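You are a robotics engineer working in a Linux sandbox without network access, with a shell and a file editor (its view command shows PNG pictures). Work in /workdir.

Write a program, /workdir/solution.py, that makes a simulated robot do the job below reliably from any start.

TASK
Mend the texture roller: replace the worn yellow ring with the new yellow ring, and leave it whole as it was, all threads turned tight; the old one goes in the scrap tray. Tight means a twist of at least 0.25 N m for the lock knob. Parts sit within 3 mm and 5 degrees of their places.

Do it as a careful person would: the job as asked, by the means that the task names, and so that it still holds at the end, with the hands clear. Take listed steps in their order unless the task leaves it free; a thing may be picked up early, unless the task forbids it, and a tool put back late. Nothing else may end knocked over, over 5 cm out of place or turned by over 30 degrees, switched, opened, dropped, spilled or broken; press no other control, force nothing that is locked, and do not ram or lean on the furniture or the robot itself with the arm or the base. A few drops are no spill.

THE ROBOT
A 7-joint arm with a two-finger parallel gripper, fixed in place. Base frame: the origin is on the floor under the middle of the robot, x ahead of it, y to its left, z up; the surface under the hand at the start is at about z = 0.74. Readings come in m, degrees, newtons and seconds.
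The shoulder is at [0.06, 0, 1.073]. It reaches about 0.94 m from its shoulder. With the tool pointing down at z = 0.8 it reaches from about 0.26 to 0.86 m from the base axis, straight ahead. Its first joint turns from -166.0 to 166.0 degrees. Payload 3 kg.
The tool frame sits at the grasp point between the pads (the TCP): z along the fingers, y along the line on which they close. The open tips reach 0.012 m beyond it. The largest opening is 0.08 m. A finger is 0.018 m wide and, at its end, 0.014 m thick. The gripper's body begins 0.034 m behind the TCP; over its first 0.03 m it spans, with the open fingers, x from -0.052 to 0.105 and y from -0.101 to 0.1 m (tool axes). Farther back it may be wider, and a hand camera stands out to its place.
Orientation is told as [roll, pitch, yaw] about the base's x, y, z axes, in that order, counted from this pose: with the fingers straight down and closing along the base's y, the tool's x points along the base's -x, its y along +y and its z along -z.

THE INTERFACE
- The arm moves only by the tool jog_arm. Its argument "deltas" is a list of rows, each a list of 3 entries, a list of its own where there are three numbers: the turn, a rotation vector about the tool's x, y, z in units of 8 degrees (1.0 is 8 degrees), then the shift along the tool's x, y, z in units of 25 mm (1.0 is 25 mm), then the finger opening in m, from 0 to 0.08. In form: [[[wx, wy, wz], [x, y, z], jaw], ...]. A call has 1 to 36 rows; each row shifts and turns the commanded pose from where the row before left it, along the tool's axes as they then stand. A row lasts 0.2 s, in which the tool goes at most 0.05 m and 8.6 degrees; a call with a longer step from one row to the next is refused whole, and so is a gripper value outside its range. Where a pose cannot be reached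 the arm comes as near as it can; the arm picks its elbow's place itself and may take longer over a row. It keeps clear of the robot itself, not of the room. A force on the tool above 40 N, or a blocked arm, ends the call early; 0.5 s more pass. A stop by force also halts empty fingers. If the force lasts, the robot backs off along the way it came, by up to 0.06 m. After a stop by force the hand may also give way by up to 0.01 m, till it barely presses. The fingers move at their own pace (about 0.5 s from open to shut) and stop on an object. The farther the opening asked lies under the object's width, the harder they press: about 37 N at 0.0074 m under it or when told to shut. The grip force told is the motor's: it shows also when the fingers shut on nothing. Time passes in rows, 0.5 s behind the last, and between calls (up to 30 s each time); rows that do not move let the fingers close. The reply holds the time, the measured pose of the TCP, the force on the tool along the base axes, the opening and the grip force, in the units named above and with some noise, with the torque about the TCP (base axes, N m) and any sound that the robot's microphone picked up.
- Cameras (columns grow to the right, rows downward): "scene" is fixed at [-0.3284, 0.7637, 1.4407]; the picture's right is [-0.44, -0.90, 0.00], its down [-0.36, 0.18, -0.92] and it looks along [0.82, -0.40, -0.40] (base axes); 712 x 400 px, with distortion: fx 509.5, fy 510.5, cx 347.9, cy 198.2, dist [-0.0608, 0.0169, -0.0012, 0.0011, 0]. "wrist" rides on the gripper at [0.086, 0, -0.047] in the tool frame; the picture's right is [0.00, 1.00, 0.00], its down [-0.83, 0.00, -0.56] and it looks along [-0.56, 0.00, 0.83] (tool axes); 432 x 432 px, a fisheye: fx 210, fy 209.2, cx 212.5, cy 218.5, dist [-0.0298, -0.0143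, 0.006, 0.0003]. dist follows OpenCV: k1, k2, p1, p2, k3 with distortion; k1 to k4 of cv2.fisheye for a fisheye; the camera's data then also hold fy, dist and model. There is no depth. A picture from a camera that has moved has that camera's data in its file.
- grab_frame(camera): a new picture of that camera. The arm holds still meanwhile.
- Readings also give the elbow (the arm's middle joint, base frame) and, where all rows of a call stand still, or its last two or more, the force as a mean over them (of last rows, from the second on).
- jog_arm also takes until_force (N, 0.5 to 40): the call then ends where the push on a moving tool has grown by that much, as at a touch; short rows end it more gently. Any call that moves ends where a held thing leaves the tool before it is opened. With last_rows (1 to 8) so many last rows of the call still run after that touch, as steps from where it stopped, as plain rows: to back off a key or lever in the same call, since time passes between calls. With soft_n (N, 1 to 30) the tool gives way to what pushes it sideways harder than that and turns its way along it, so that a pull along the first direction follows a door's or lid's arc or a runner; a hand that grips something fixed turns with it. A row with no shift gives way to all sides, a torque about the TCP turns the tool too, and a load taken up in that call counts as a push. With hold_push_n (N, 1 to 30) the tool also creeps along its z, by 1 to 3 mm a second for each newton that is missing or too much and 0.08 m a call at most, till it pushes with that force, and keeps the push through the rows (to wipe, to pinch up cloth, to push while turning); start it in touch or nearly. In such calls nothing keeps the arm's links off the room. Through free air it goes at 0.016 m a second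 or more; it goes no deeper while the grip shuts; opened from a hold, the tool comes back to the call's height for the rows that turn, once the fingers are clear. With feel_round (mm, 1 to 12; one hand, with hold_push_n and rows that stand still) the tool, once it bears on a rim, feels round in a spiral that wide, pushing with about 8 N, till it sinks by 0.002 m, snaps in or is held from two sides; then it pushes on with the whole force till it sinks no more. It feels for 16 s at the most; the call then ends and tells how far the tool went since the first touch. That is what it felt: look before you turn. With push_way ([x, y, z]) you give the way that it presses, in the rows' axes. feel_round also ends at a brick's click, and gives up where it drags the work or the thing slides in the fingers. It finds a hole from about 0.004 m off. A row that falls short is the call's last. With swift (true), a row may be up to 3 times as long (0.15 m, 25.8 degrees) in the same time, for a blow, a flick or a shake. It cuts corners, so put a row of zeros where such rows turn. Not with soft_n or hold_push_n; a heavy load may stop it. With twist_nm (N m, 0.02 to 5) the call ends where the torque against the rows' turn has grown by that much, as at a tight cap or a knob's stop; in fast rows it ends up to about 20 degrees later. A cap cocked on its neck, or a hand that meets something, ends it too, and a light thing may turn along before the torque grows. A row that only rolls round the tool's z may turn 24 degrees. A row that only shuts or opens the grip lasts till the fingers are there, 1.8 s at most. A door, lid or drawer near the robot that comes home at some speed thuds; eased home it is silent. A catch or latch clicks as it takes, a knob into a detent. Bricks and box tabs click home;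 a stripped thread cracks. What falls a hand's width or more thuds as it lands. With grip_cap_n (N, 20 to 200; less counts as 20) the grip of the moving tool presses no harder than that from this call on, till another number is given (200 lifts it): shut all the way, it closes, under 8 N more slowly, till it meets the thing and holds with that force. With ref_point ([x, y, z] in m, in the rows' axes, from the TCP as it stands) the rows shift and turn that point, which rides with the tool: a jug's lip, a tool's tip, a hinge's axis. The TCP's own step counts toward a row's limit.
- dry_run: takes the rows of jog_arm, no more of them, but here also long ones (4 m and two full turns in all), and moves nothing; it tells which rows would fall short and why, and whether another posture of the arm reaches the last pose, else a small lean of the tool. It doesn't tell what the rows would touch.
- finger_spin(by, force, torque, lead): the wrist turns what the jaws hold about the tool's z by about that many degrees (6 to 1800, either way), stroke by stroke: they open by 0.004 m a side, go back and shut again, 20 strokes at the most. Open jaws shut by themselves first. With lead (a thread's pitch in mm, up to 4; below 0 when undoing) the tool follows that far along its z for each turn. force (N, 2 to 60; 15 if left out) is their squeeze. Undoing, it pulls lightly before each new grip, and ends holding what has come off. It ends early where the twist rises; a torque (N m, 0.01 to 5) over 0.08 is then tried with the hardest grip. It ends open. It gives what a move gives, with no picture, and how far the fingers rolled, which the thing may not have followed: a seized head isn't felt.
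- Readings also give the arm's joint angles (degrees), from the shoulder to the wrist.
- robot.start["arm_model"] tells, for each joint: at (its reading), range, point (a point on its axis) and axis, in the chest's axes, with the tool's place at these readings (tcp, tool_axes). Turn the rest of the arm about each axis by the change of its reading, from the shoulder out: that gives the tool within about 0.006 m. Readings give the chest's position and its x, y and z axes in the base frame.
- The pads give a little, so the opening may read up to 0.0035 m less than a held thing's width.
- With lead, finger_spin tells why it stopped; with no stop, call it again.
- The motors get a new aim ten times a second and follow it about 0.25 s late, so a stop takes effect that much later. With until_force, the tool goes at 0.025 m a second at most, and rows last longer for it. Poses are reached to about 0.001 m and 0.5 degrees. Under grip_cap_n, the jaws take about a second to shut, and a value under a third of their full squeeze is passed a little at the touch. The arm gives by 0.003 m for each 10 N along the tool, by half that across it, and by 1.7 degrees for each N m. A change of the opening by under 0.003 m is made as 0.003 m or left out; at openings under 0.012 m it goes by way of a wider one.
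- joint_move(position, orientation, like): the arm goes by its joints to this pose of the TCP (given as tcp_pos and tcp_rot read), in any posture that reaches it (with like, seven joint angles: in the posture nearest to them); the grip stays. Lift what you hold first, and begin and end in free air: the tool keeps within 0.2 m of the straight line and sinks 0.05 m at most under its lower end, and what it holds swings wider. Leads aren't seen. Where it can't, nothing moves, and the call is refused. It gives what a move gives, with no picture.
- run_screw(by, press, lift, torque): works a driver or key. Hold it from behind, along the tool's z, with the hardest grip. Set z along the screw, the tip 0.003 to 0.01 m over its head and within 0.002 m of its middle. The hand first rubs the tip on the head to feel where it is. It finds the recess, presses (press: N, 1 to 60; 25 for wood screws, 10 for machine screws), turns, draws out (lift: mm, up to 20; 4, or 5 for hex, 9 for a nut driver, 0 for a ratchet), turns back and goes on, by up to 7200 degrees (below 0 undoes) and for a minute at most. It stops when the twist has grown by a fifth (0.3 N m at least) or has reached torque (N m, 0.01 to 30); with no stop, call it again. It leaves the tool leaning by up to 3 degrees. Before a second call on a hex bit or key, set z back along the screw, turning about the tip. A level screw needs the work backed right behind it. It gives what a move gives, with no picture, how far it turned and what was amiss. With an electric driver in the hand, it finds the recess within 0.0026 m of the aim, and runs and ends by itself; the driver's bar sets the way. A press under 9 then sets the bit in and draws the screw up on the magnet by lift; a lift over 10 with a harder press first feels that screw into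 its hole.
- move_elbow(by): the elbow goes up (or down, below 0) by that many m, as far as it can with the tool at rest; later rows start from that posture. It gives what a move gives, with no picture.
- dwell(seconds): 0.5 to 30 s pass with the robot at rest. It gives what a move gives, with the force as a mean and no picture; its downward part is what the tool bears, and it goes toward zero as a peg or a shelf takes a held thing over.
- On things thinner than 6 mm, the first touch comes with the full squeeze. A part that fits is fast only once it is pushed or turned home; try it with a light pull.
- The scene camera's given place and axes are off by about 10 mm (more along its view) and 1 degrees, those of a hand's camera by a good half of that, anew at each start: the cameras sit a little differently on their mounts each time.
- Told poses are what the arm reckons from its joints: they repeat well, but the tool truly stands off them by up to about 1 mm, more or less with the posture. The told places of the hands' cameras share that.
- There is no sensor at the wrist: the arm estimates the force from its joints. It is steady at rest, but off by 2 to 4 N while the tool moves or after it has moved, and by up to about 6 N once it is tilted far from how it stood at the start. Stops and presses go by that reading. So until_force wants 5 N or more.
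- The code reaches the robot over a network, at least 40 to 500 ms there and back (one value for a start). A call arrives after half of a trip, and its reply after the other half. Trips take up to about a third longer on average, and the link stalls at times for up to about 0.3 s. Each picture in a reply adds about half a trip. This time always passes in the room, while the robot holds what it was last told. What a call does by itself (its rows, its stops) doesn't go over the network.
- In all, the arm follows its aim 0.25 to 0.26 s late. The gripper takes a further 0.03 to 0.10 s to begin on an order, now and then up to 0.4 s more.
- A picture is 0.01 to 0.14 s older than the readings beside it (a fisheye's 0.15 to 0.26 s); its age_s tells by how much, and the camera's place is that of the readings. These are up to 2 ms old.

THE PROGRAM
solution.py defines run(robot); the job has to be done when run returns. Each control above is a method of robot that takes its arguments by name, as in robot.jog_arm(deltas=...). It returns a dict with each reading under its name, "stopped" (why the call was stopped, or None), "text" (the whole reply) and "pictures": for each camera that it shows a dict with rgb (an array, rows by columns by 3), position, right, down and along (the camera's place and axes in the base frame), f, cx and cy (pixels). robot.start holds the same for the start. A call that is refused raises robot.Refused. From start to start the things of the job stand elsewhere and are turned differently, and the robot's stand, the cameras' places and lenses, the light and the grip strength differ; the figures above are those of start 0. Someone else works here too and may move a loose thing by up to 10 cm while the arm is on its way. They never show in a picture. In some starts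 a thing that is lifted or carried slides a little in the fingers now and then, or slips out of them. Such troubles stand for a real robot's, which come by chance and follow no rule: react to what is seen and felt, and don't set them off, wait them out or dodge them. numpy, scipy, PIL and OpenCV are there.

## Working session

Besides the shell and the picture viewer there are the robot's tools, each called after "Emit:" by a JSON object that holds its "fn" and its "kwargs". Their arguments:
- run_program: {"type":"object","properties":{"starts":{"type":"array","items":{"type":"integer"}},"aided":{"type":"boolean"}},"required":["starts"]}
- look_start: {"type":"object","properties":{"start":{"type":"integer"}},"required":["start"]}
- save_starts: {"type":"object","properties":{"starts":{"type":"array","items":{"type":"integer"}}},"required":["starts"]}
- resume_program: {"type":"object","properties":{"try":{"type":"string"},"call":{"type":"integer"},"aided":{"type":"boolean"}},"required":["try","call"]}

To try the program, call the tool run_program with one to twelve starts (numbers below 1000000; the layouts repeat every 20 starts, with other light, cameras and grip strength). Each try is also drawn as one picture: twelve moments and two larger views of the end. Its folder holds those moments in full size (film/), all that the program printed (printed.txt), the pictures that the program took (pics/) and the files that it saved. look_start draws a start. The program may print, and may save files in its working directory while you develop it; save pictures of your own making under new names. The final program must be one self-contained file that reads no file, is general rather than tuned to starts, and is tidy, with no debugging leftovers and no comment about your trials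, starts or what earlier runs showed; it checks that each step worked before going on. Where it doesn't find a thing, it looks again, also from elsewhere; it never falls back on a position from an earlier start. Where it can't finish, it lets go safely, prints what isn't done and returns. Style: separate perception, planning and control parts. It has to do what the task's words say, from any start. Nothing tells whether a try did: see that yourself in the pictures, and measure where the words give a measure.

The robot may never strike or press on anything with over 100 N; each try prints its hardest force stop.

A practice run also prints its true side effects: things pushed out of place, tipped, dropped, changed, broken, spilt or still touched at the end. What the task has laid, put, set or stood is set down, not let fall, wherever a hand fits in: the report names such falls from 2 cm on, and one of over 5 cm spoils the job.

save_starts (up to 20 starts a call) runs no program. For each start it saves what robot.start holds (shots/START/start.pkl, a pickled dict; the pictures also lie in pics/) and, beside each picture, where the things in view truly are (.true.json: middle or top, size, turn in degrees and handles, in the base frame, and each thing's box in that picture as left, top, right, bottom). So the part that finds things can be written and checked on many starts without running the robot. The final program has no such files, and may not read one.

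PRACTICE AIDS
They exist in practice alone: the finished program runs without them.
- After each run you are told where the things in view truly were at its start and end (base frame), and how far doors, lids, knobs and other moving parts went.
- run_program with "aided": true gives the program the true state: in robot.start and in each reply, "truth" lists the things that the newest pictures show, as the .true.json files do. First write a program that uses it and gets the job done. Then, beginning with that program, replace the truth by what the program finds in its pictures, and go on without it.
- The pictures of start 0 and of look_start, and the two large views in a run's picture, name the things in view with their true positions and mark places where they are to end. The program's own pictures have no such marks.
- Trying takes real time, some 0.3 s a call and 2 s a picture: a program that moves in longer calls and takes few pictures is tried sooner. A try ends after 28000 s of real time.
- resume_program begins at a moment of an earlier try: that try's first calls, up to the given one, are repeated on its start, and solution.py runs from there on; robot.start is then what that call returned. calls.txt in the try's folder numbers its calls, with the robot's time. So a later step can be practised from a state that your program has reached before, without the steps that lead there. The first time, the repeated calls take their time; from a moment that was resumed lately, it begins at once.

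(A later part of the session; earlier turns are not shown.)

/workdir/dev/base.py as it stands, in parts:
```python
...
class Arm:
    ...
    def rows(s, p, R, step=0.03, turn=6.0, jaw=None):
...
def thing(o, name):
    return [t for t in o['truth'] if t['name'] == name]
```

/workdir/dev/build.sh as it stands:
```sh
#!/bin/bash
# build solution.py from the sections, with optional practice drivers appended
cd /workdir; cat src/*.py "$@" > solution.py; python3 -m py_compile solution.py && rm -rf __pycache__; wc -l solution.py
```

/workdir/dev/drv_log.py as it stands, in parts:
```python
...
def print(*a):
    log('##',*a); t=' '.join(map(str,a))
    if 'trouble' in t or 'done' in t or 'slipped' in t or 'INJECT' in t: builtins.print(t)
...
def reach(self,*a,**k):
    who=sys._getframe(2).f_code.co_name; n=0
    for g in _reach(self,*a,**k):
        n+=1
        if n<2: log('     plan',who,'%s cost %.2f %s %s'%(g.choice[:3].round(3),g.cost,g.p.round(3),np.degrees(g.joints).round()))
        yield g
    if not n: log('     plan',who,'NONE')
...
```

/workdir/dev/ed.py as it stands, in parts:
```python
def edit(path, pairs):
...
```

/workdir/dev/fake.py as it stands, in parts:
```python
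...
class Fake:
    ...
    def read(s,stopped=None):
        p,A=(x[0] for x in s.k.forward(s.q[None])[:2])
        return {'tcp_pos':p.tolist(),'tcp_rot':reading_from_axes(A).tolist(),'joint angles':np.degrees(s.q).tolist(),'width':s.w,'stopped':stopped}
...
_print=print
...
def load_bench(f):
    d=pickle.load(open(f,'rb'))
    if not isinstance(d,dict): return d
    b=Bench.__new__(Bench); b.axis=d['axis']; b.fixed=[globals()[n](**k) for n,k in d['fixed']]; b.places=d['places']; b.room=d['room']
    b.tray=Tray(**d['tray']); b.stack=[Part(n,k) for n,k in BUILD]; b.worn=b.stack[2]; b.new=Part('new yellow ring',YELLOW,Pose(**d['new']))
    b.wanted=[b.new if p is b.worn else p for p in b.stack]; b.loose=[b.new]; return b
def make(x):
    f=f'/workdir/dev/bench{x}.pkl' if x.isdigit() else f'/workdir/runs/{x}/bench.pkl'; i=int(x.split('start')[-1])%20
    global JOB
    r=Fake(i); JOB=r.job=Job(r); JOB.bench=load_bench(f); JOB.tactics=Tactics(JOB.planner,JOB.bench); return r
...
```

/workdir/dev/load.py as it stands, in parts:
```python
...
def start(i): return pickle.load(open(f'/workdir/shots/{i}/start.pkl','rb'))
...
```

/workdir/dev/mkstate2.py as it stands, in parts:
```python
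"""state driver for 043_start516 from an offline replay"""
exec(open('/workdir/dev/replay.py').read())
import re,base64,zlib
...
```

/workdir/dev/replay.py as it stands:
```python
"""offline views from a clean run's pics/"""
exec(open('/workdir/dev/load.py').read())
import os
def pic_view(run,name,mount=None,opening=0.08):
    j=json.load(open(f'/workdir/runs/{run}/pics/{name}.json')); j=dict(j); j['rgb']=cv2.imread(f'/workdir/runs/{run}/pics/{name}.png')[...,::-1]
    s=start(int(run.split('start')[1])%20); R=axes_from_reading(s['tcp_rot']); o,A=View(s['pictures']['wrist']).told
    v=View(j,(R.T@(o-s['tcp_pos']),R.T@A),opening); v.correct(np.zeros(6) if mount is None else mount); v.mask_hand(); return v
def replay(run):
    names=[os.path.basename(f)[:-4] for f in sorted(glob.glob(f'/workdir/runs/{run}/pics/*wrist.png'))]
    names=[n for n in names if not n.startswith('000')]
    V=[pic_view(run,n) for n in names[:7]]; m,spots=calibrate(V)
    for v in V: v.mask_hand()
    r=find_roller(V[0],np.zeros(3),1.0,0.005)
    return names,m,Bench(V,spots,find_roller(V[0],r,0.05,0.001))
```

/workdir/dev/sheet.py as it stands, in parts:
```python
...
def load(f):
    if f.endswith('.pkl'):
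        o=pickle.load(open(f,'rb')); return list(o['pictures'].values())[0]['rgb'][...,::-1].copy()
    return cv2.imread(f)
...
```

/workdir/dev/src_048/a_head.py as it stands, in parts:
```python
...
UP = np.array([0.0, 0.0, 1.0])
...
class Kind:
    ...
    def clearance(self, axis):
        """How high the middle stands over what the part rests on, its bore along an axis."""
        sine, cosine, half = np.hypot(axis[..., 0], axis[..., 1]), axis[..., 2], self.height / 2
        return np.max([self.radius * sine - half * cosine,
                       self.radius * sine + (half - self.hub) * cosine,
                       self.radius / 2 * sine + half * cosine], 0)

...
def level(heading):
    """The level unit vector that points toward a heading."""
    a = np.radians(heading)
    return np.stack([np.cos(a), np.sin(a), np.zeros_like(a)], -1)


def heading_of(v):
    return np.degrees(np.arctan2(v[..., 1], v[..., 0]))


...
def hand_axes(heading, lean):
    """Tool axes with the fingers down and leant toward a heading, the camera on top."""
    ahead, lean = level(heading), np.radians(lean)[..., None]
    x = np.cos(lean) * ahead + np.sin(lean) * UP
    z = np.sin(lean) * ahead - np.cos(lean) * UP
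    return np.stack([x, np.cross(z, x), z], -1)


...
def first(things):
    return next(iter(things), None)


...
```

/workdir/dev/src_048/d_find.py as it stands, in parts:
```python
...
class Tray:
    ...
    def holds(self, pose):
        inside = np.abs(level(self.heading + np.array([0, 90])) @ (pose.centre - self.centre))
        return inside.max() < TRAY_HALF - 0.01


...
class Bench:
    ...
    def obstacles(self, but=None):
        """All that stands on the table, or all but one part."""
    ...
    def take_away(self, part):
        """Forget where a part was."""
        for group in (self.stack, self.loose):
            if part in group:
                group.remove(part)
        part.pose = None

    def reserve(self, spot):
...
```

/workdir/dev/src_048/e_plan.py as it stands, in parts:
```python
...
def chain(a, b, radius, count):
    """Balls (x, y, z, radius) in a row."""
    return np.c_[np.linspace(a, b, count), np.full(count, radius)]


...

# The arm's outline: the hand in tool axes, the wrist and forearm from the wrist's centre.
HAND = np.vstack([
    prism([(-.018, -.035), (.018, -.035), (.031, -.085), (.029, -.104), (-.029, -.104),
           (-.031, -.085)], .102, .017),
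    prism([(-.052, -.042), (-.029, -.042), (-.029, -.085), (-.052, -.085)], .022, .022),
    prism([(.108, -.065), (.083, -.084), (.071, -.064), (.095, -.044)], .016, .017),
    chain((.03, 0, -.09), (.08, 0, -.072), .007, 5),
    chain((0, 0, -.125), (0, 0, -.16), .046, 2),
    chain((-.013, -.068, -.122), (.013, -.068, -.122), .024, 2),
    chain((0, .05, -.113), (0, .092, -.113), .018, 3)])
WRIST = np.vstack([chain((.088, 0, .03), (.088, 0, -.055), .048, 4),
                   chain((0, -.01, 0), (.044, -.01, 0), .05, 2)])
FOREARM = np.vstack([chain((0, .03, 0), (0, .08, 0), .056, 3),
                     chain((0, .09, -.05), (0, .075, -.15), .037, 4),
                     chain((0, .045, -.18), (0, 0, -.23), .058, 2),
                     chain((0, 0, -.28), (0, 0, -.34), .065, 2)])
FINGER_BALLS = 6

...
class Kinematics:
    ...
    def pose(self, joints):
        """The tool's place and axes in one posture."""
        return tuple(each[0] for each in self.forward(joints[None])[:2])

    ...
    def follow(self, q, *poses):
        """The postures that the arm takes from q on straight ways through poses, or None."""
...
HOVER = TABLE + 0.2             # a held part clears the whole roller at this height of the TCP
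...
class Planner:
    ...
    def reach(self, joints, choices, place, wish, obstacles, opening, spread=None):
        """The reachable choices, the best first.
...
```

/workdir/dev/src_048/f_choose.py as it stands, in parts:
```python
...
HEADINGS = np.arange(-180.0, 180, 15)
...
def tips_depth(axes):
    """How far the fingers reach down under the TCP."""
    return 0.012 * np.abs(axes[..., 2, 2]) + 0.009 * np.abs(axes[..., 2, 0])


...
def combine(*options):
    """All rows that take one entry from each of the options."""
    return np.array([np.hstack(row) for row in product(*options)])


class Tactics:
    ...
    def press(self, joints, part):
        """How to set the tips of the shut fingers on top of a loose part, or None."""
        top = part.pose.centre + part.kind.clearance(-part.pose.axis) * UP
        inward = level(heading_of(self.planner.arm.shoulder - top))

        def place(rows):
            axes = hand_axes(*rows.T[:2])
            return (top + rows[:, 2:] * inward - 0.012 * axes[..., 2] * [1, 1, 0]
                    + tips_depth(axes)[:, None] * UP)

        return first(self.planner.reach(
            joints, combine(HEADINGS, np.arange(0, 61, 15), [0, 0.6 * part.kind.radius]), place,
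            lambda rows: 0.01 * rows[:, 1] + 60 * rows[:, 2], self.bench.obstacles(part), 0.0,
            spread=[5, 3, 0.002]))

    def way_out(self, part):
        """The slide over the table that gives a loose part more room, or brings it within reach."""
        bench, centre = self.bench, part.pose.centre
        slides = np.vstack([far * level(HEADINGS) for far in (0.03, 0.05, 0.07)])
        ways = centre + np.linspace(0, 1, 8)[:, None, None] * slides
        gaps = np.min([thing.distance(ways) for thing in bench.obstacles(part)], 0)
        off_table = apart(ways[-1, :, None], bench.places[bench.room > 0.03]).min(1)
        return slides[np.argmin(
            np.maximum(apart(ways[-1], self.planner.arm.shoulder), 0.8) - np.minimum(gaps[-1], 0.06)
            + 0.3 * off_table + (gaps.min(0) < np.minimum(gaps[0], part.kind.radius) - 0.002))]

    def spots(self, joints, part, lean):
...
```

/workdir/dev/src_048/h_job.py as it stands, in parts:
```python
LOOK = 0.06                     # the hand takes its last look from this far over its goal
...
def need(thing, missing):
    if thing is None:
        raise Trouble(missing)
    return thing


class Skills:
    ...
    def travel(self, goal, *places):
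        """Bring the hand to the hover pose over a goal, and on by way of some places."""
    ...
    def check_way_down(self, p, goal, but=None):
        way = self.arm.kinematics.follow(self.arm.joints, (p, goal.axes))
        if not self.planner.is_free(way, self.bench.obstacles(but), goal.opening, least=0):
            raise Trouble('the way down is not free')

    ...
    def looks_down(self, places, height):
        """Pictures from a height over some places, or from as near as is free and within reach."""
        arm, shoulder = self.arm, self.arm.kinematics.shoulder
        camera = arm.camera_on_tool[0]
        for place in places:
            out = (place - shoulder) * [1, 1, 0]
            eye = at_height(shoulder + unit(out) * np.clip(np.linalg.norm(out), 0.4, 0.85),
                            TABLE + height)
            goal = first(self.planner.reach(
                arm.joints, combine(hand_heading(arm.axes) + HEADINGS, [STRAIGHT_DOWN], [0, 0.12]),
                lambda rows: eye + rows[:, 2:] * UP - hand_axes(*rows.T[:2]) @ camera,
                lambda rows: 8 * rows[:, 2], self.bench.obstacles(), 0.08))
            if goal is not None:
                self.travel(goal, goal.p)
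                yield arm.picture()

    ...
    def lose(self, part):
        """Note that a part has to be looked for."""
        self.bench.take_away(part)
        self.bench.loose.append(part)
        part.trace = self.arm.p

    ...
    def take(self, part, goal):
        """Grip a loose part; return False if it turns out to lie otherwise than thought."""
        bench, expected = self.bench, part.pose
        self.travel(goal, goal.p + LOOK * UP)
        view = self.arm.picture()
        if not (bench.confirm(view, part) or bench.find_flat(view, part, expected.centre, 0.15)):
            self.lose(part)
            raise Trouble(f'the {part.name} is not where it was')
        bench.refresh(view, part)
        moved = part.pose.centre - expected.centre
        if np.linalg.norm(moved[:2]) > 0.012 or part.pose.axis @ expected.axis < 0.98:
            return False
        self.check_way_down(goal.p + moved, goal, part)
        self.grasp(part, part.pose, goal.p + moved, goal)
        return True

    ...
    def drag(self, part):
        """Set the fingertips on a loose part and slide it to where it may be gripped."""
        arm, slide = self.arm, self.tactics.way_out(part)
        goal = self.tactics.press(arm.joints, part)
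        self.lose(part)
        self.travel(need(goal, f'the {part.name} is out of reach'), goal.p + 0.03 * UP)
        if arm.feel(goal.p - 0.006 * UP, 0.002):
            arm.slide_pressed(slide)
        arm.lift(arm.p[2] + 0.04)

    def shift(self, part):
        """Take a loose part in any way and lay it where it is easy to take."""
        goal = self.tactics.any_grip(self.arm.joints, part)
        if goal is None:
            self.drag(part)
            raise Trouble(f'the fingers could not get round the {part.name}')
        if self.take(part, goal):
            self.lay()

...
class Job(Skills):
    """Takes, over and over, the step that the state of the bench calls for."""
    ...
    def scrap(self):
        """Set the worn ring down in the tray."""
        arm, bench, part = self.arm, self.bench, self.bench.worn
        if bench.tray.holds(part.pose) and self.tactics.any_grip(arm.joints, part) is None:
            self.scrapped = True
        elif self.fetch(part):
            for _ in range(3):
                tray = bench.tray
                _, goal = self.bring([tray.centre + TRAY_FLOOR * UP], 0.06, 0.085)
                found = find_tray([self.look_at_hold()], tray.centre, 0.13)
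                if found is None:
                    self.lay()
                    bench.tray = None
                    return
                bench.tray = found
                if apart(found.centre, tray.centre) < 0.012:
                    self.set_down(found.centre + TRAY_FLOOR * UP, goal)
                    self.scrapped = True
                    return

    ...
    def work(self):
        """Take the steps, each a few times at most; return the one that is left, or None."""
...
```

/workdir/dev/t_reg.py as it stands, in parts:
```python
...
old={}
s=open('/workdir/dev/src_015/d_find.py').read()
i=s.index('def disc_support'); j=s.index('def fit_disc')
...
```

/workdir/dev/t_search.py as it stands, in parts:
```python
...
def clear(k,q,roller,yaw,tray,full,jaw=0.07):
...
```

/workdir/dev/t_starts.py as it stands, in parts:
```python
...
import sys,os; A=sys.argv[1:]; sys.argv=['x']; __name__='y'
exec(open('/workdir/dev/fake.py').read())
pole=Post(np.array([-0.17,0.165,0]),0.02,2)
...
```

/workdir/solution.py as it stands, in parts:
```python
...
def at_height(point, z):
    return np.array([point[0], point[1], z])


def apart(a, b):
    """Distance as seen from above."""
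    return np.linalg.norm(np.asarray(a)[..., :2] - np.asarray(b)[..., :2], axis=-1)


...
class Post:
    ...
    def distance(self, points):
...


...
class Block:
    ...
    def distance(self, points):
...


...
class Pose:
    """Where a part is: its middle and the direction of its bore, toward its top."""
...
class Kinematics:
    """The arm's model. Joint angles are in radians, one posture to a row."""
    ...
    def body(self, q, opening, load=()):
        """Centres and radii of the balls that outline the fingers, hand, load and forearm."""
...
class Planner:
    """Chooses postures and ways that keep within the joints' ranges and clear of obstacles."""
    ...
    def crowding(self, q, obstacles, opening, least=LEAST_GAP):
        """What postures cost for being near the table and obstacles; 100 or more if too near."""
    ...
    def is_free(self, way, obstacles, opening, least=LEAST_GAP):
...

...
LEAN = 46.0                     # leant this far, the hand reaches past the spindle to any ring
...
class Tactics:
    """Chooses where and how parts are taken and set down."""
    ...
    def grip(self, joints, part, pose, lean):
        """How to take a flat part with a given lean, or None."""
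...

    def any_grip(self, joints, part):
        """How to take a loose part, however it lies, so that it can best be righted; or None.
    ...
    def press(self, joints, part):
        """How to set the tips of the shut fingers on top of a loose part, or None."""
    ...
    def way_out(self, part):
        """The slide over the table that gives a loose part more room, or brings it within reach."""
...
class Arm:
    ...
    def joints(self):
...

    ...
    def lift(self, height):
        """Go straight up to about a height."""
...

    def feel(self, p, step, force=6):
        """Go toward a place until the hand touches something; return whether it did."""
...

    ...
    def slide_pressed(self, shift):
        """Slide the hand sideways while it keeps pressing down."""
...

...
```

Emit:
{"fn": "resume_program", "kwargs": {"try": "048_start530", "call": 149}}

```text
start 530: the program ran to its end; ended at 579 s after 2 calls; force stops 2, the hardest at 40 N; side effects: roll yellow2 is still touched; picture: runs/053_start530/film.png
truly, at the start (base frame, m): red ring middle [0.3, 0.705, 0.776], turned 0.0 degrees; white spacer middle [0.3, 0.705, 0.79], turned 0.0 degrees; new yellow ring middle [0.365, 0.823, 0.75], turned 114.0 degrees; white spacer middle [0.3, 0.705, 0.819], turned 0.0 degrees; green ring middle [0.3, 0.705, 0.834], turned 0.0 degrees; white spacer middle [0.3, 0.705, 0.848], turned 0.0 degrees; red ring middle [0.3, 0.705, 0.863], turned 0.0 degrees; end flange middle [0.3, 0.705, 0.878], turned 0.0 degrees; lock knob middle [0.3, 0.705, 0.893], turned 0.0 degrees; worn yellow ring middle [0.3, 0.705, 0.805], turned 0.0 degrees; scrap tray top [0.03, 0.735, 0.744], turned 0.0 degrees
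truly, at the end (base frame, m): red ring middle [0.3, 0.705, 0.776], turned 0.0 degrees; white spacer middle [0.3, 0.705, 0.79], turned 0.0 degrees; new yellow ring middle [0.364, 0.822, 0.755], turned 114.0 degrees; white spacer middle [0.309, 0.425, 0.744], turned -43.0 degrees; green ring middle [0.068, 0.544, 0.75], turned -15.0 degrees; white spacer middle [0.163, 0.544, 0.744], turned 0.0 degrees; red ring middle [0.404, 0.521, 0.75], turned -30.0 degrees; end flange middle [0.259, 0.545, 0.745], turned 0.0 degrees; lock knob middle [0.475, 0.618, 0.75], turned 31.0 degrees; worn yellow ring middle [0.031, 0.733, 0.754], turned 0.0 degrees; leaflet middle [0.183, 1.035, 0.873], turned 6.0 degrees; scrap tray middle [0.03, 0.735, 0.757], turned 0.0 degrees
577.8 [0.3639, 0.8195, 0.7636] [-1.1, 7.1, -3.3] [51.6, 87.1, 37.2, 44.3, -36.1, 21.0, -192.7] stopped in row 3: the force on the tool passed its limit at 40 N (the readings are from after the stop); the commanded pose is now the measured one
579.0 [0.3639, 0.8191, 0.7643] [0.1, 2.0, -3.8] [51.5, 86.9, 37.1, 44.5, -36.1, 21.4, -192.4] stopped in row 3: the force on the tool passed its limit at 40 N (the readings are from after the stop); the commanded pose is now the measured one
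```

```bash
cd /workdir; dev/build.sh; cmp solution.py dev/sol_048.py
cat > /tmp/g2.py <<'EOF'
exec(open('/workdir/dev/replay.py').read())
names,m,bench=replay('048_start530')
s=start(10); K=Kinematics(s); P=Planner(K); T=Tactics(P,bench)
bench.stack=bench.stack[:2]
q=np.radians([80,50,0,80,0,50,0.])
part=bench.new
def show(tag,g):
    if g is None: print(tag,None); return
    c,r=K.body(g.joints[None],g.opening)
    print(tag,g.choice.round(3),'cost %.2f'%g.cost,np.degrees(g.joints).round(),[round(float((o.distance(c)-r).min()),4) for o in g.obstacles if (o.distance(c)-r).min()<0.035])
show('grip',T.grip(q,part,part.pose,LEAN))
for k in range(4): show('any',T.any_grip(q,part))
show('press',T.press(q,part)); print(T.way_out(part))
for g in (0.005,0.008,0.012):
    LEAST_GAP=g; Planner.crowding.__defaults__=(g,); Planner.is_free.__defaults__=(g,)
    show('any %g'%g,T.any_grip(q,part))
EOF
python3 /tmp/g2.py
```

```text
2075 solution.py
grip None
any [86.565 38.142  0.   ] cost 4.68 [  52.   90.   40.   41.  -39.   23. -193.] [0.0118, 0.0322, 0.0189, 0.0248, 0.003]
any [86.229 37.875  0.   ] cost 4.69 [  52.   89.   39.   41.  -37.   23. -193.] [0.0121, 0.0325, 0.0188, 0.0244, 0.0025]
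any [87.757 37.714  0.   ] cost 4.85 [  51.   91.   45.   39.  -43.   25. -194.] [0.0121, 0.0329, 0.0206, 0.026, 0.0023]
any [86.404 37.302  0.   ] cost 4.78 [  51.   91.   42.   40.  -42.   25. -192.] [0.0125, 0.0333, 0.0196, 0.0249, 0.0021]
press [84.634 35.699  0.   ] cost 3.27 [  51.   83.   35.   47.  -36.   23. -188.] [0.0264, 0.0244, 0.028, 0.0052]
[-0.0676 -0.0181  0.    ]
any 0.005 None
any 0.008 None
any 0.012 None
```

```bash
cd /workdir; for d in runs/*_start*; do n=${d##*start}; if [ $((n%20)) -eq 10 ] && [ -f $d/log.txt ]; then echo "== $d"; grep -A14 "put on the new yellow" $d/log.txt | grep "plan any_grip\|plan grip\|plan press\|trouble\|stopped\|passed" | cut -c1-170 | head -6; fi; done; python3 - <<'EOF'
import json
for i in range(20):
    t={}
    for cam in('scene','wrist'):
        for x in json.load(open(f'/workdir/shots/{i}/pics/000_{cam}.true.json'))['things']: t.setdefault(x['name'],x)
    a=t.get('lock knob'); n=t.get('new yellow ring')
    import numpy as np
    if a and n:
        k=[k for k in a if k in('centre','middle')][0]
        A=np.array(a[k][:2]);N=np.array(n[k][:2]);S=np.array([0.06,0])
        print(i,A,N,'r_roller %.3f r_ring %.3f apart %.3f'%(np.linalg.norm(A-S),np.linalg.norm(N-S),np.linalg.norm(N-A)))
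EOF
ls dev/*.pkl | head -30; cat dev/fake.py | head -60
```

```text
== runs/006_start10
== runs/010_start10
     plan grip None
     plan grip h 87 lean 38 cost 3.95 [0.3635 0.8206 0.759 ] [  53.   88.   36.   42.  -32.   21. -195.]
     plan grip h 90 lean 46 cost 1.65 [0.2346 0.8545 0.7588] [  66.   83.   22.   51.  -16.    4. -195.]
     plan grip h 79 lean 40 cost 0.10 [0.2341 0.8549 0.759 ] [  80.   80.   -2.   50.    6.   10. -184.]
     plan grip h 75 lean 46 cost 1.49 [0.2579 0.8546 0.7588] [  83.   84.   -9.   47.   18.    4. -188.]
== runs/015_start110
     plan grip NONE
##   trouble: the way down is not free
     plan grip NONE
     plan grip [45. 46.] cost 0.93 [0.497 0.759 0.759] [  65.   83.  -13.   46.  -26.    9. -132.]
== runs/019_start230
     plan grip NONE
     plan grip [45. 46.] cost 0.75 [0.498 0.759 0.759] [  65.   83.  -13.   47.  -26.    8. -132.]
== runs/028_start330
     plan grip NONE
     plan grip NONE
     plan grip [45. 46.] cost 0.79 [0.497 0.759 0.759] [  65.   83.  -13.   47.  -26.    8. -132.]
== runs/035_start410
     plan grip NONE
147 jog_ar 16 {'until_force': 6} t552 [0.365, 0.8166, 0.7763] [-0.4, 36.7, -93.8] F [-2.3, -1.2, 5.3] w 0.0786 stopped in row 13: the force on the tool changed by as much
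##   trouble: the hand met something over the new yellow ring
     plan grip NONE
     plan grip [45. 46.] cost 0.85 [0.498 0.759 0.759] [  65.   82.  -13.   47.  -26.    8. -132.]
== runs/036_start430
     plan grip NONE
##   trouble: the way down is not free
     plan grip NONE
##   trouble: the way down is not free
     plan grip NONE
##   trouble: the new yellow ring is out of reach
0 [0.781 0.216] [0.865 0.35 ] r_roller 0.753 r_ring 0.878 apart 0.158
1 [0.3   0.755] [0.417 0.71 ] r_roller 0.792 r_ring 0.795 apart 0.125
2 [0.357 0.569] [0.684 0.446] r_roller 0.642 r_ring 0.767 apart 0.349
3 [0.357 0.569] [0.283 0.448] r_roller 0.642 r_ring 0.500 apart 0.142
4 [ 0.322 -0.534] [ 0.368 -0.654] r_roller 0.595 r_ring 0.723 apart 0.129
5 [0.35  0.655] [0.323 0.771] r_roller 0.716 r_ring 0.815 apart 0.119
6 [ 0.555 -0.2  ] [ 0.557 -0.335] r_roller 0.534 r_ring 0.599 apart 0.135
7 [ 0.755 -0.2  ] [ 0.631 -0.096] r_roller 0.723 r_ring 0.579 apart 0.162
8 [0.569 0.357] [0.79  0.123] r_roller 0.622 r_ring 0.740 apart 0.322
9 [0.569 0.428] [0.683 0.363] r_roller 0.665 r_ring 0.721 apart 0.131
10 [0.3   0.705] [0.365 0.823] r_roller 0.745 r_ring 0.878 apart 0.135
11 [0.25  0.755] [0.322 0.663] r_roller 0.779 r_ring 0.713 apart 0.117
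12 [ 0.251 -0.605] [ 0.211 -0.524] r_roller 0.634 r_ring 0.545 apart 0.090
14 [0.25  0.655] [0.488 0.635] r_roller 0.682 r_ring 0.766 apart 0.239
15 [ 0.322 -0.746] [ 0.448 -0.79 ] r_roller 0.791 r_ring 0.880 apart 0.133
16 [0.64  0.357] [0.754 0.225] r_roller 0.681 r_ring 0.730 apart 0.174
17 [0.35  0.705] [0.267 0.576] r_roller 0.762 r_ring 0.612 apart 0.153
18 [0.655 0.05 ] [ 0.819 -0.015] r_roller 0.597 r_ring 0.759 apart 0.176
19 [0.711 0.286] [0.722 0.063] r_roller 0.711 r_ring 0.665 apart 0.223
dev/bench0.pkl
dev/bench10.pkl
dev/bench13.pkl
dev/bench15.pkl
dev/bench18.pkl
dev/bench4.pkl
dev/bench5.pkl
dev/bench9.pkl
dev/cal0.pkl
dev/cal10.pkl
dev/cal13.pkl
dev/cal15.pkl
dev/cal18.pkl
dev/cal4.pkl
dev/cal5.pkl
dev/cal9.pkl
dev/holds.pkl
dev/set_pins.pkl
"""kinematics-only dry run of the job, perception replaced by belief"""
exec(open('/workdir/dev/load.py').read())
import time
class Fake:
    class Refused(Exception): pass
    def __init__(s,i):
        s.start=dict(start(i)); s.k=Kinematics(s.start); s.q=np.radians(s.start['joint angles']); s.w=0.08; s.job=None; s.swings=0; s.high=0; s.n=0
        s.start.update(s.read())
    def read(s,stopped=None):
        p,A=(x[0] for x in s.k.forward(s.q[None])[:2])
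        return {'tcp_pos':p.tolist(),'tcp_rot':reading_from_axes(A).tolist(),'joint angles':np.degrees(s.q).tolist(),'width':s.w,'stopped':stopped}
    def jog_arm(s,deltas,until_force=None,feel_round=None,grip_cap_n=None,**k):
        s.n+=1; j=s.job
        if feel_round: return s.read('it sank')
        p,A=(x[0] for x in s.k.forward(s.q[None])[:2])
        for w,d,jaw in deltas:
            assert np.linalg.norm(d)<=2 and np.linalg.norm(w)<=1.075
            p=p+A@np.array(d)*0.025; A=A@Rotation.from_rotvec(np.radians(np.array(w)*8)).as_matrix()
            q,ok=s.k.solve(s.q[None],p,A)
            if not ok[0]: return s.read('short')
            s.q=q[0]
            if jaw>0.03: s.w=jaw
            if j.hold is not None:
                under=j.hold.pose(p,A).centre[2]-j.hold.part.kind.clearance(A@j.hold.axis)-TABLE; on=apart(p,j.bench.axis)<0.03
                if under>0.09 and not (on and under<STUD_TOP): s.high+=0.2
                floor=(min(SEATS[len(j.bench.stack)],1) if j.hold.part.kind!=KNOB else STUD_TOP-0.003) if on else 0
                if until_force==6 and under<floor: return s.read('force')
        if grip_cap_n: s.w=s.want
        return s.read()
    def joint_move(s,position,like,orientation):
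        s.q=np.radians(like); s.swings+=100 if s.job.hold else 1; return s.read()
    def dwell(s,seconds): return s.read()
    def finger_spin(s,by,**k):
        s.w=0.04 if by<0 else 0.06
        if by<0: s.q=s.k.solve(s.q[None],*(x[0]+d for x,d in zip(s.k.forward(s.q[None])[:2],(0.013*UP,0))))[0][0]
        return s.read('come off' if by<0 else 'torque asked for')
Arm.picture=lambda self,c='wrist':type('V',(),{'tool':(self.p,self.axes)})
Skills.look_at_hold=lambda self:self.arm.picture()
Bench.refresh=lambda *a:None; Bench.confirm=lambda *a:True
find_stud=lambda v,a:a
find_tray=lambda v,c,h:JOB.bench.tray
Arm.is_held_down=lambda s:True
Job.inspect=lambda self:setattr(self,'inspected',True)
_close=Skills.close_on
def close_on(self,part,pose): self.arm.robot.want=Hold.of(part,pose,self.arm.p,self.arm.axes).width-0.001; return _close(self,part,pose)
Skills.close_on=close_on
_print=print
def print(*a):
    if 'trouble' in str(a) or V: _print(*a)
V='-v' in sys.argv
def load_bench(f):
    d=pickle.load(open(f,'rb'))
    if not isinstance(d,dict): return d
    b=Bench.__new__(Bench); b.axis=d['axis']; b.fixed=[globals()[n](**k) for n,k in d['fixed']]; b.places=d['places']; b.room=d['room']
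    b.tray=Tray(**d['tray']); b.stack=[Part(n,k) for n,k in BUILD]; b.worn=b.stack[2]; b.new=Part('new yellow ring',YELLOW,Pose(**d['new']))
    b.wanted=[b.new if p is b.worn else p for p in b.stack]; b.loose=[b.new]; return b
def make(x):
    f=f'/workdir/dev/bench{x}.pkl' if x.isdigit() else f'/workdir/runs/{x}/bench.pkl'; i=int(x.split('start')[-1])%20
    global JOB
    r=Fake(i); JOB=r.job=Job(r); JOB.bench=load_bench(f); JOB.tactics=Tactics(JOB.planner,JOB.bench); return r
```

```bash
cd /workdir; cat > /tmp/mkb.py <<'EOF'
exec(open('/workdir/dev/replay.py').read())
def plain(b):
    return dict(axis=b.axis,fixed=[(type(f).__name__,f.__dict__) for f in b.fixed],places=b.places,room=b.room,tray=b.tray and b.tray.__dict__,new=b.new.pose and b.new.pose.__dict__)
for r in sorted(glob.glob('/workdir/runs/04[78]_start*')):
    run=os.path.basename(r)
    names,m,b=replay(run); pickle.dump(plain(b),open(r+'/bench.pkl','wb')); print(run,b.new.pose is not None,b.tray is not None,flush=True)
EOF
timeout 570 python3 /tmp/mkb.py | tr '\n' ';'; sed -n 60,100p dev/fake.py
```

```text
047_start520 True True;047_start521 True True;047_start522 True True;047_start523 True True;047_start524 True True;047_start525 True True;047_start526 True True;047_start527 True True;047_start528 True True;047_start529 True True;048_start530 True True;048_start531 True True;048_start532 True True;048_start533 True True;048_start534 True True;048_start535 True True;048_start536 True True;048_start537 True True;048_start538 True True;048_start539 True True;    r=Fake(i); JOB=r.job=Job(r); JOB.bench=load_bench(f); JOB.tactics=Tactics(JOB.planner,JOB.bench); return r
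if __name__=='__main__':
  for x in [x for x in sys.argv[1:] if x!='-v']:
    t=time.time(); r=make(x)
    _print(x,JOB.work(),'swings',r.swings,'high %.1f s'%r.high,'calls',r.n,'%.0fs'%(time.time()-t))
```

```bash
cd /workdir; cat > /tmp/g3.py <<'EOF'
src=open('/workdir/dev/fake.py').read(); exec(src[:src.index('def make(x)')])
print=_print
bench=load_bench('/workdir/runs/048_start530/bench.pkl')
K=Kinematics(start(10)); P=Planner(K); T=Tactics(P,bench)
bench.stack=bench.stack[:2]
q=np.radians([80,50,0,80,0,50,0.]); part=bench.new
nh=FINGER_BALLS+len(HAND); W0,F0=WRIST.copy(),FOREARM.copy()
def show(tag,g,grow):
    if g is None: print(tag,None); return
    c,r=K.body(g.joints[None],g.opening); gap=np.min([o.distance(c)-r for o in g.obstacles],0)[0]
    print(tag,g.choice.round(3),'cost %.2f'%g.cost,np.degrees(g.joints).round(),'hand %.4f links %.4f'%(gap[FINGER_BALLS:nh].min(),gap[nh:].min()+grow))
for grow in (0,0.004,0.008,0.012,0.016):
    WRIST[:,3]=W0[:,3]+grow; FOREARM[:,3]=F0[:,3]+grow
    show('any %g'%grow,T.any_grip(q,part),grow)
    for k in range(2): show('   press',T.press(q,part),grow)
EOF
python3 /tmp/g3.py
```

```text
any 0 [86.565 38.142  0.   ] cost 4.68 [  52.   90.   40.   41.  -39.   23. -193.] hand 0.0039 links 0.0030
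   press [85.012 34.41   0.002] cost 3.33 [  49.   86.   43.   46.  -47.   27. -185.] hand 0.0065 links 0.0063
   press [27.047 32.555  0.016] cost 3.88 [  78.   80.  -13.   41.  -20.   40. -116.] hand 0.0054 links 0.0046
any 0.004 None
   press [85.847 35.485  0.   ] cost 3.67 [  49.   86.   41.   46.  -44.   25. -187.] hand 0.0043 links 0.0064
   press [86.04  35.465  0.   ] cost 3.69 [  48.   87.   44.   46.  -47.   26. -187.] hand 0.0044 links 0.0063
any 0.008 None
   press None
   press None
any 0.012 None
   press None
   press None
any 0.016 None
   press None
   press None
```

```bash
cd /workdir; cat > /tmp/g4.py <<'EOF'
src=open('/workdir/dev/fake.py').read(); exec(src[:src.index('def make(x)')])
print=_print
bench=load_bench('/workdir/runs/048_start530/bench.pkl')
K=Kinematics(start(10)); P=Planner(K); T=Tactics(P,bench)
bench.stack=bench.stack[:2]
q=np.radians([80,50,0,80,0,50,0.]); part=bench.new
nh=FINGER_BALLS+len(HAND); W0,F0=WRIST.copy(),FOREARM.copy()
def press(self, joints, part):
    top = part.pose.centre + part.kind.clearance(-part.pose.axis) * UP
    inward = level(heading_of(self.planner.arm.shoulder - top))
    def place(rows):
        axes = hand_axes(*rows.T[:2])
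        return (top + rows[:, 2:3] * inward - 0.012 * axes[..., 2] * [1, 1, 0] + rows[:,3:]*axes[...,1]
                + tips_depth(axes)[:, None] * UP)
    return first(self.planner.reach(
        joints, combine(HEADINGS, np.arange(0, 61, 15), [0, 0.6 * part.kind.radius],[-0.047,0.047]), place,
        lambda rows: 0.01 * rows[:, 1] + 60 * rows[:, 2], self.bench.obstacles(part), 0.08,
        spread=[5, 3, 0.002,0]))
def show(tag,g,grow):
    if g is None: print(tag,None); return
    c,r=K.body(g.joints[None],g.opening); gap=np.min([o.distance(c)-r for o in g.obstacles],0)[0]
    print(tag,g.choice.round(3),'cost %.2f'%g.cost,np.degrees(g.joints).round(),'hand %.4f links %.4f'%(gap[FINGER_BALLS:nh].min(),gap[nh:].min()+grow))
for grow in (0,0.008,0.012):
    WRIST[:,3]=W0[:,3]+grow; FOREARM[:,3]=F0[:,3]+grow
    for k in range(2):
        t=time.time(); show('%g   press'%grow,press(T,q,part),grow); print(time.time()-t)
EOF
python3 /tmp/g4.py
cat > /tmp/gaps.py <<'EOF'
src=open('/workdir/dev/fake.py').read(); exec(src[:src.index("if __name__=='__main__'")])
nh=FINGER_BALLS+len(HAND); WORD=['']; REC={}
_ns=Job.next_step
def ns(self):
    r=_ns(self); WORD[0]=r and r[0]; return r
Job.next_step=ns
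_solve=Kinematics.solve
_jog=Fake.jog_arm
def jog(s,deltas,**k):
    out=None
    for d in deltas:
        out=_jog(s,[d],**k)
        c,r=s.k.body(s.q[None],s.w); gap=np.min([o.distance(c)-r for o in s.job.bench.obstacles()],0)[0]
        a=REC.setdefault(WORD[0],[1,1]); a[0]=min(a[0],gap[nh-9:nh].min()); a[1]=min(a[1],gap[nh:].min())
        if out['stopped']: break
    return out
Fake.jog_arm=jog
for x in sys.argv[1:]:
    REC.clear(); t=time.time(); r=make(x); left=JOB.work()
    _print(x,left,'swings',r.swings,'%.0fs'%(time.time()-t),'links<20mm:',{w:round(a[1]*1000) for w,a in REC.items() if a[1]<0.02},'flange<12mm:',{w:round(a[0]*1000) for w,a in REC.items() if a[0]<0.012},flush=True)
EOF
(OMP_NUM_THREADS=1 python3 /tmp/gaps.py $(cd runs; ls -d 047_start*) > /tmp/gaps_a.txt 2>&1 &); OMP_NUM_THREADS=1 timeout 520 python3 /tmp/gaps.py $(cd runs; ls -d 048_start*) > /tmp/gaps_b.txt 2>&1; cat /tmp/gaps_a.txt /tmp/gaps_b.txt
```

```text
0   press [66.626 33.635  0.     0.047] cost 1.89 [  50.   83.   33.   46.  -52.   27. -159.] hand 0.0185 links 0.0165
3.2567944526672363
0   press [67.381 34.456  0.     0.047] cost 1.87 [  51.   82.   30.   47.  -49.   24. -160.] hand 0.0166 links 0.0169
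3.4702506065368652
0.008   press [70.624 36.984  0.     0.047] cost 2.37 [  51.   82.   28.   48.  -43.   20. -167.] hand 0.0107 links 0.0181
3.7262303829193115
0.008   press [70.222 36.414  0.     0.047] cost 2.35 [  50.   83.   31.   47.  -48.   21. -165.] hand 0.0118 links 0.0186
3.826350450515747
0.012   press [71.329 37.565  0.     0.047] cost 2.61 [  50.   83.   32.   47.  -49.   20. -166.] hand 0.0095 links 0.0201
3.37135648727417
0.012   press [71.32  37.787  0.     0.047] cost 2.63 [  50.   83.   31.   48.  -48.   19. -166.] hand 0.0091 links 0.0198
3.5483736991882324
047_start520 None swings 104 90s links<20mm: {} flange<12mm: {}
047_start521 None swings 1 76s links<20mm: {} flange<12mm: {}
047_start522 None swings 0 94s links<20mm: {} flange<12mm: {}
047_start523 None swings 1 87s links<20mm: {} flange<12mm: {}
047_start524 None swings 0 102s links<20mm: {'take off the middle spacer': 17} flange<12mm: {}
048_start530 None swings 2 95s links<20mm: {'put on the new yellow ring': 3} flange<12mm: {'put on the new yellow ring': 3}
048_start531 None swings 0 64s links<20mm: {} flange<12mm: {}
048_start532 None swings 2 87s links<20mm: {'take off the middle spacer': 13} flange<12mm: {}
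048_start533 None swings 0 79s links<20mm: {} flange<12mm: {}
048_start534 None swings 1 82s links<20mm: {} flange<12mm: {}
048_start535 None swings 0 87s links<20mm: {} flange<12mm: {}
```

```bash
cd /workdir; pkill -f gaps.py; cat /tmp/gaps_a.txt | tail -n +6; cat > /tmp/e2.py <<'EOF'
exec(open('/workdir/dev/ed.py').read())
edit('e_plan.py',[
('''# The arm's outline: the hand in tool axes, the wrist and forearm from the wrist's centre.
''','''# The arm's outline: the hand in tool axes, the wrist and forearm from the wrist's centre.
# The last two are drawn a little large, since they go with the elbow, whose place the arm picks.
'''),
('''    chain((0, 0, -.125), (0, 0, -.16), .046, 2),
    chain((-.013, -.068, -.122), (.013, -.068, -.122), .024, 2),
    chain((0, .05, -.113), (0, .092, -.113), .018, 3)])
WRIST = np.vstack([chain((.088, 0, .03), (.088, 0, -.055), .048, 4),
                   chain((0, -.01, 0), (.044, -.01, 0), .05, 2)])
FOREARM = np.vstack([chain((0, .03, 0), (0, .08, 0), .056, 3),
                     chain((0, .09, -.05), (0, .075, -.15), .037, 4),
                     chain((0, .045, -.18), (0, 0, -.23), .058, 2),
                     chain((0, 0, -.28), (0, 0, -.34), .065, 2)])
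''','''    chain((0, 0, -.125), (0, 0, -.16), .049, 2),
    chain((-.013, -.068, -.122), (.013, -.068, -.122), .028, 2),
    chain((0, .05, -.113), (0, .092, -.113), .022, 3)])
WRIST = np.vstack([chain((.088, 0, .03), (.088, 0, -.055), .054, 4),
                   chain((0, -.01, 0), (.044, -.01, 0), .056, 2)])
FOREARM = np.vstack([chain((0, .03, 0), (0, .08, 0), .062, 3),
                     chain((0, .09, -.05), (0, .075, -.15), .043, 4),
                     chain((0, .045, -.18), (0, 0, -.23), .063, 2),
                     chain((0, 0, -.28), (0, 0, -.34), .069, 2)])
'''),
])
edit('f_choose.py',[
('''        """How to set the tips of the shut fingers on top of a loose part, or None."""
''','''        """How to set one fingertip of the open hand on top of a loose part, or None."""
'''),
('''            return (top + rows[:, 2:] * inward - 0.012 * axes[..., 2] * [1, 1, 0]
                    + tips_depth(axes)[:, None] * UP)

        return first(self.planner.reach(
            joints, combine(HEADINGS, np.arange(0, 61, 15), [0, 0.6 * part.kind.radius]), place,
            lambda rows: 0.01 * rows[:, 1] + 60 * rows[:, 2], self.bench.obstacles(part), 0.0,
            spread=[5, 3, 0.002]))

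    def way_out(self, part):
        """The slide over the table that gives a loose part more room, or brings it within reach."""
''','''            tip = 0.012 * axes[..., 2] * [1, 1, 0] + 0.047 * rows[:, 3:] * axes[..., 1]
            return top + rows[:, 2:3] * inward - tip + tips_depth(axes)[:, None] * UP

        choices = combine(HEADINGS, np.arange(0, 61, 15), [0, 0.6 * part.kind.radius], [-1, 1])
        return first(self.planner.reach(
            joints, choices, place, lambda rows: 0.01 * rows[:, 1] + 60 * rows[:, 2],
            self.bench.obstacles(part), 0.08, spread=[5, 3, 0.002, 0]))

    def way_out(self, part, joints):
        """The slide over the table that gives a loose part more room, or brings it within reach.

        It is one that the arm is free to make from the posture in which it presses, or None.
        """
'''),
('''        bench, centre = self.bench, part.pose.centre
        slides = np.vstack([far * level(HEADINGS) for far in (0.03, 0.05, 0.07)])
        ways = centre + np.linspace(0, 1, 8)[:, None, None] * slides
        gaps = np.min([thing.distance(ways) for thing in bench.obstacles(part)], 0)
        off_table = apart(ways[-1, :, None], bench.places[bench.room > 0.03]).min(1)
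        return slides[np.argmin(
            np.maximum(apart(ways[-1], self.planner.arm.shoulder), 0.8) - np.minimum(gaps[-1], 0.06)
            + 0.3 * off_table + (gaps.min(0) < np.minimum(gaps[0], part.kind.radius) - 0.002))]
''','''        bench, arm, obstacles = self.bench, self.planner.arm, self.bench.obstacles(part)
        slides = np.vstack([far * level(HEADINGS) for far in (0.03, 0.05, 0.07)])
        ways = part.pose.centre + np.linspace(0, 1, 8)[:, None, None] * slides
        gaps = np.min([thing.distance(ways) for thing in obstacles], 0)
        off_table = apart(ways[-1, :, None], bench.places[bench.room > 0.03]).min(1)
        cost = (np.maximum(apart(ways[-1], arm.shoulder), 0.8) - np.minimum(gaps[-1], 0.06)
                + 0.3 * off_table + (gaps.min(0) < np.minimum(gaps[0], part.kind.radius) - 0.002))
        p, axes = arm.pose(joints)
        return first(slide for slide in slides[np.argsort(cost)] if self.planner.is_free(
            arm.follow(joints, (p + slide, axes), (at_height(p + slide, HOVER), axes)),
            obstacles, 0.08))
'''),
])
edit('h_job.py',[
('''        """Set the fingertips on a loose part and slide it to where it may be gripped."""
        arm, slide = self.arm, self.tactics.way_out(part)
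        goal = self.tactics.press(arm.joints, part)
        self.lose(part)
        self.travel(need(goal, f'the {part.name} is out of reach'), goal.p + 0.03 * UP)
        if arm.feel(goal.p - 0.006 * UP, 0.002):
            arm.slide_pressed(slide)
        arm.lift(arm.p[2] + 0.04)
''','''        """Set a fingertip on a loose part and slide it to where it may be gripped."""
        arm = self.arm
        try:
            goal = need(self.tactics.press(arm.joints, part), f'the {part.name} is out of reach')
            self.travel(goal, goal.p + LOOK * UP)
            self.check_way_down(goal.p, goal, part)
            if arm.feel(goal.p - 0.006 * UP, 0.003):
                arm.slide_pressed(need(self.tactics.way_out(part, arm.joints),
                                       f'there is no room to slide the {part.name}'))
            arm.lift(arm.p[2] + 0.04)
        finally:
            self.lose(part)
'''),
])
EOF
python3 /tmp/e2.py; dev/build.sh; awk 'length>100' solution.py | wc -l; grep -n "^def first" -A4 solution.py
cat > /tmp/g5.py <<'EOF'
src=open('/workdir/dev/fake.py').read(); exec(src[:src.index('def make(x)')])
print=_print
bench=load_bench('/workdir/runs/048_start530/bench.pkl')
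K=Kinematics(start(10)); P=Planner(K); T=Tactics(P,bench)
bench.stack=bench.stack[:2]
q=np.radians([80,50,0,80,0,50,0.]); part=bench.new; home=part.pose.centre.copy()
nh=FINGER_BALLS+len(HAND)
def show(tag,g):
    if g is None: print(tag,None); return
    c,r=K.body(g.joints[None],g.opening); gap=np.min([o.distance(c)-r for o in g.obstacles],0)[0]
    print(tag,g.choice.round(3),'cost %.2f'%g.cost,np.degrees(g.joints).round(),'hand %.4f links %.4f'%(gap[FINGER_BALLS:nh].min(),gap[nh:].min()))
for d in ([0,0],[-0.02,0.005],[0.02,-0.005],[-0.03,-0.02],[-0.02,-0.05],[0.01,0.025],[-0.04,0.02]):
    part.pose=Pose(home+np.r_[d,0],UP); print('ring',part.pose.centre, 'r %.3f'%apart(part.pose.centre,K.shoulder))
    for k in range(3):
        g=T.grip(q,part,part.pose,LEAN)
        if g is not None: show('  grip',g); break
        g=T.any_grip(q,part)
        if g is not None: show('  any',g); break
        g=T.press(q,part); show('  press',g)
        if g is None: break
        s=T.way_out(part,g.joints); print('  slide',s)
        if s is None: break
        part.pose=Pose(part.pose.centre+s,UP)
EOF
python3 /tmp/g5.py
```

```text
047_start525 None swings 1 75s links<20mm: {'put on the green ring': 18} flange<12mm: {}
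2086 solution.py
0
158:def first(things):
159-    return next(iter(things), None)
160-
161-
162-@dataclass
ring [0.3649 0.8236 0.75  ] r 0.878
  press [67.764 34.782  0.    -1.   ] cost 2.27 [  52.   82.   28.   47.  -46.   23. -162.] hand 0.0118 links 0.0108
  slide [ 0.0495 -0.0495  0.    ]
  grip [120.  46.] cost 3.98 [50. 85. 26. 39. 26. 43. 92.] hand 0.0110 links 0.0537
ring [0.3449 0.8286 0.75  ] r 0.876
  press [56.839 41.834  0.     1.   ] cost 2.75 [  92.   87.  -37.   44.   32.   18. -163.] hand 0.0153 links 0.0085
  slide [-0.0676  0.0181  0.    ]
  any [66.411 36.827  0.   ] cost 1.86 [  91.   85.  -31.   45.   39.   20. -182.] hand 0.0213 links 0.0161
ring [0.3849 0.8186 0.75  ] r 0.881
  any [79.238 38.46   0.001] cost 4.66 [  51.   90.   39.   40.  -46.   22. -181.] hand 0.0030 links 0.0022
ring [0.3349 0.8036 0.75  ] r 0.849
  press [52.321 25.638  0.     1.   ] cost 1.69 [  84.   80.  -20.   42.   11.   36. -155.] hand 0.0160 links 0.0159
  slide [-0.0483  0.0129  0.    ]
  any [58.446 19.377  0.   ] cost 2.39 [  85.   80.  -22.   42.   20.   41. -167.] hand 0.0172 links 0.0083
ring [0.3449 0.7736 0.75  ] r 0.824
  any [-88.485 -11.054   0.   ] cost 3.76 [ 61.  78.  18.  43. -16.  51. -19.] hand 0.0059 links 0.0022
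ring [0.3749 0.8486 0.75  ] r 0.905
  press [67.229 38.335  0.016 -1.   ] cost 3.69 [  52.   85.   30.   42.  -49.   21. -161.] hand 0.0157 links 0.0080
  slide [ 0.0495 -0.0495  0.    ]
  any [65.287 37.979  0.   ] cost 2.21 [  52.   86.   28.   42.  -49.   20. -159.] hand 0.0143 links 0.0151
ring [0.3249 0.8436 0.75  ] r 0.884
  any [43.003 39.601  0.006] cost 5.79 [  88.   92.  -40.   34.   17.   29. -137.] hand 0.0055 links 0.0024
```

```bash
cd /workdir; for d in runs/0[2-4]*_start*; do f=$d/printed.txt; c=$(grep -c "way down is not free" $f 2>/dev/null); [ "${c:-0}" -gt 0 ] && echo "$d $c $(tail -1 $f | cut -c1-60)"; done; echo; cat runs/0[3-4]*_start*/printed.txt | grep trouble | sed 's/the \(new yellow ring\|worn yellow ring\|green ring\|upper red ring\|top spacer\|middle spacer\|end flange\|lock knob\)/the PART/' | sort | uniq -c | sort -rn | head -20; ls -d runs/0[3-4]*_start* | wc -l; grep -l "could not get round" runs/*/printed.txt
```

```text
runs/036_start430 2 done

     25   trouble: the PART is out of reach
      9   trouble: the PART is not found
      8   trouble: the hand did not get to its place
      2   trouble: the way down is not free
      2   trouble: the hand met something over the PART
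      2   trouble: the fingers did not close on the PART
      2   trouble: the fingers could not get round the PART
      2   trouble: the PART is not where it was
      1   trouble: there is no place for the PART
      1   trouble: there is no free way
      1   trouble: the PART was not all the way down
      1   trouble: the PART sits askew in the fingers
90
runs/040_start452/printed.txt
runs/041_start444/printed.txt
```

```bash
cd /workdir; grep -n "^class Part" -B2 -A12 src/d_find.py; cat > /tmp/e3.py <<'EOF'
exec(open('/workdir/dev/ed.py').read())
edit('d_find.py',[
('''        part.pose = None
''','''        part.pose, part.tries = None, 0
''')]) if open('/workdir/src/d_find.py').read().count('        part.pose = None\n')==1 else print('MULTI')
edit('h_job.py',[
('''        self.check_way_down(goal.p + moved, goal, part)
''','''        part.tries += 1
        self.check_way_down(goal.p + moved, goal, part)
'''),
('''        if goal is None:
            self.drag(part)
''','''        if goal is None or part.tries > 1:
            self.drag(part)
'''),
('''        if goal is not None:
            return self.take(part, goal)
''','''        if goal is not None and part.tries < 2:
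            return self.take(part, goal)
'''),
])
EOF
python3 /tmp/e3.py; grep -n "part.pose = None\|part.pose, part.tries" src/*.py
```

```text
268-
269-@dataclass(eq=False)
270:class Part:
271-    """A part of the roller. Only a loose one has a pose, and that only while it is known."""
272-    name: str
273-    kind: Kind
274-    pose: Pose = None
275-    trace: np.ndarray = None    # where it went missing
276-
277-
278-class Bench:
279-    """What is known of the table and the things on it, kept up from the pictures."""
280-
281-    def __init__(self, views, spots, roller):
282-        over = [v for v in views if v.tool[1][2, 2] < -0.99 and apart(v.tool[0], roller) < 0.05]
src/d_find.py:325:        part.pose, part.tries = None, 0
```

```bash
cd /workdir; cat > /tmp/e4.py <<'EOF'
exec(open('/workdir/dev/ed.py').read())
edit('d_find.py',[
('''    trace: np.ndarray = None    # where it went missing
''','''    trace: np.ndarray = None    # where it went missing
    tries: int = 0              # how often the hand has stood over it without getting down to it
''')])
edit('f_choose.py',[
('''        cost = (np.maximum(apart(ways[-1], arm.shoulder), 0.8) - np.minimum(gaps[-1], 0.06)
                + 0.3 * off_table + (gaps.min(0) < np.minimum(gaps[0], part.kind.radius) - 0.002))
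        p, axes = arm.pose(joints)
        return first(slide for slide in slides[np.argsort(cost)] if self.planner.is_free(
''','''        order = np.argsort(np.maximum(apart(ways[-1], arm.shoulder), 0.8)
                           - np.minimum(gaps[-1], 0.06) + 0.3 * off_table)
        clear = gaps.min(0) > np.minimum(gaps[0], part.kind.radius) - 0.002
        p, axes = arm.pose(joints)
        return first(slide for slide in slides[order[clear[order]]] if self.planner.is_free(
''')])
edit('h_job.py',[
('''        if bench.tray.holds(part.pose) and self.tactics.any_grip(arm.joints, part) is None:
''','''        if bench.tray.holds(part.pose) and (part.tries or not self.tactics.any_grip(arm.joints, part)):
''')])
EOF
python3 /tmp/e4.py; dev/build.sh; awk 'length>100' solution.py; grep -n "def holds" -A8 src/*.py
```

```text
2089 solution.py
        if bench.tray.holds(part.pose) and (part.tries or not self.tactics.any_grip(arm.joints, part)):
src/d_find.py:225:    def holds(self, pose):
src/d_find.py-226-        inside = np.abs(level(self.heading + np.array([0, 90])) @ (pose.centre - self.centre))
src/d_find.py-227-        return inside.max() < TRAY_HALF - 0.01
src/d_find.py-228-
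src/d_find.py-229-
src/d_find.py-230-def find_tray(views, centre, half):
src/d_find.py-231-    """The red tray within a square round a place, or None."""
src/d_find.py-232-    step = 0.004
src/d_find.py-233-    places = level_grid(at_height(centre, TABLE + TRAY_HEIGHT / 2), half + TRAY_HALF, step)
```

```bash
cd /workdir; cat > /tmp/e5.py <<'EOF'
exec(open('/workdir/dev/ed.py').read())
edit('h_job.py',[
('''        if bench.tray.holds(part.pose) and (part.tries or not self.tactics.any_grip(arm.joints, part)):
''','''        in_tray = bench.tray.holds(part.pose)
        if in_tray and (part.tries or self.tactics.any_grip(arm.joints, part) is None):
''')])
EOF
python3 /tmp/e5.py; dev/build.sh dev/drv_log.py; awk 'length>100' src/*.py; (OMP_NUM_THREADS=1 python3 /tmp/gaps.py $(cd runs; ls -d 04[78]_start* | grep -v 530) > /tmp/gaps_a.txt 2>&1 &)
```

```text
2175 solution.py
```

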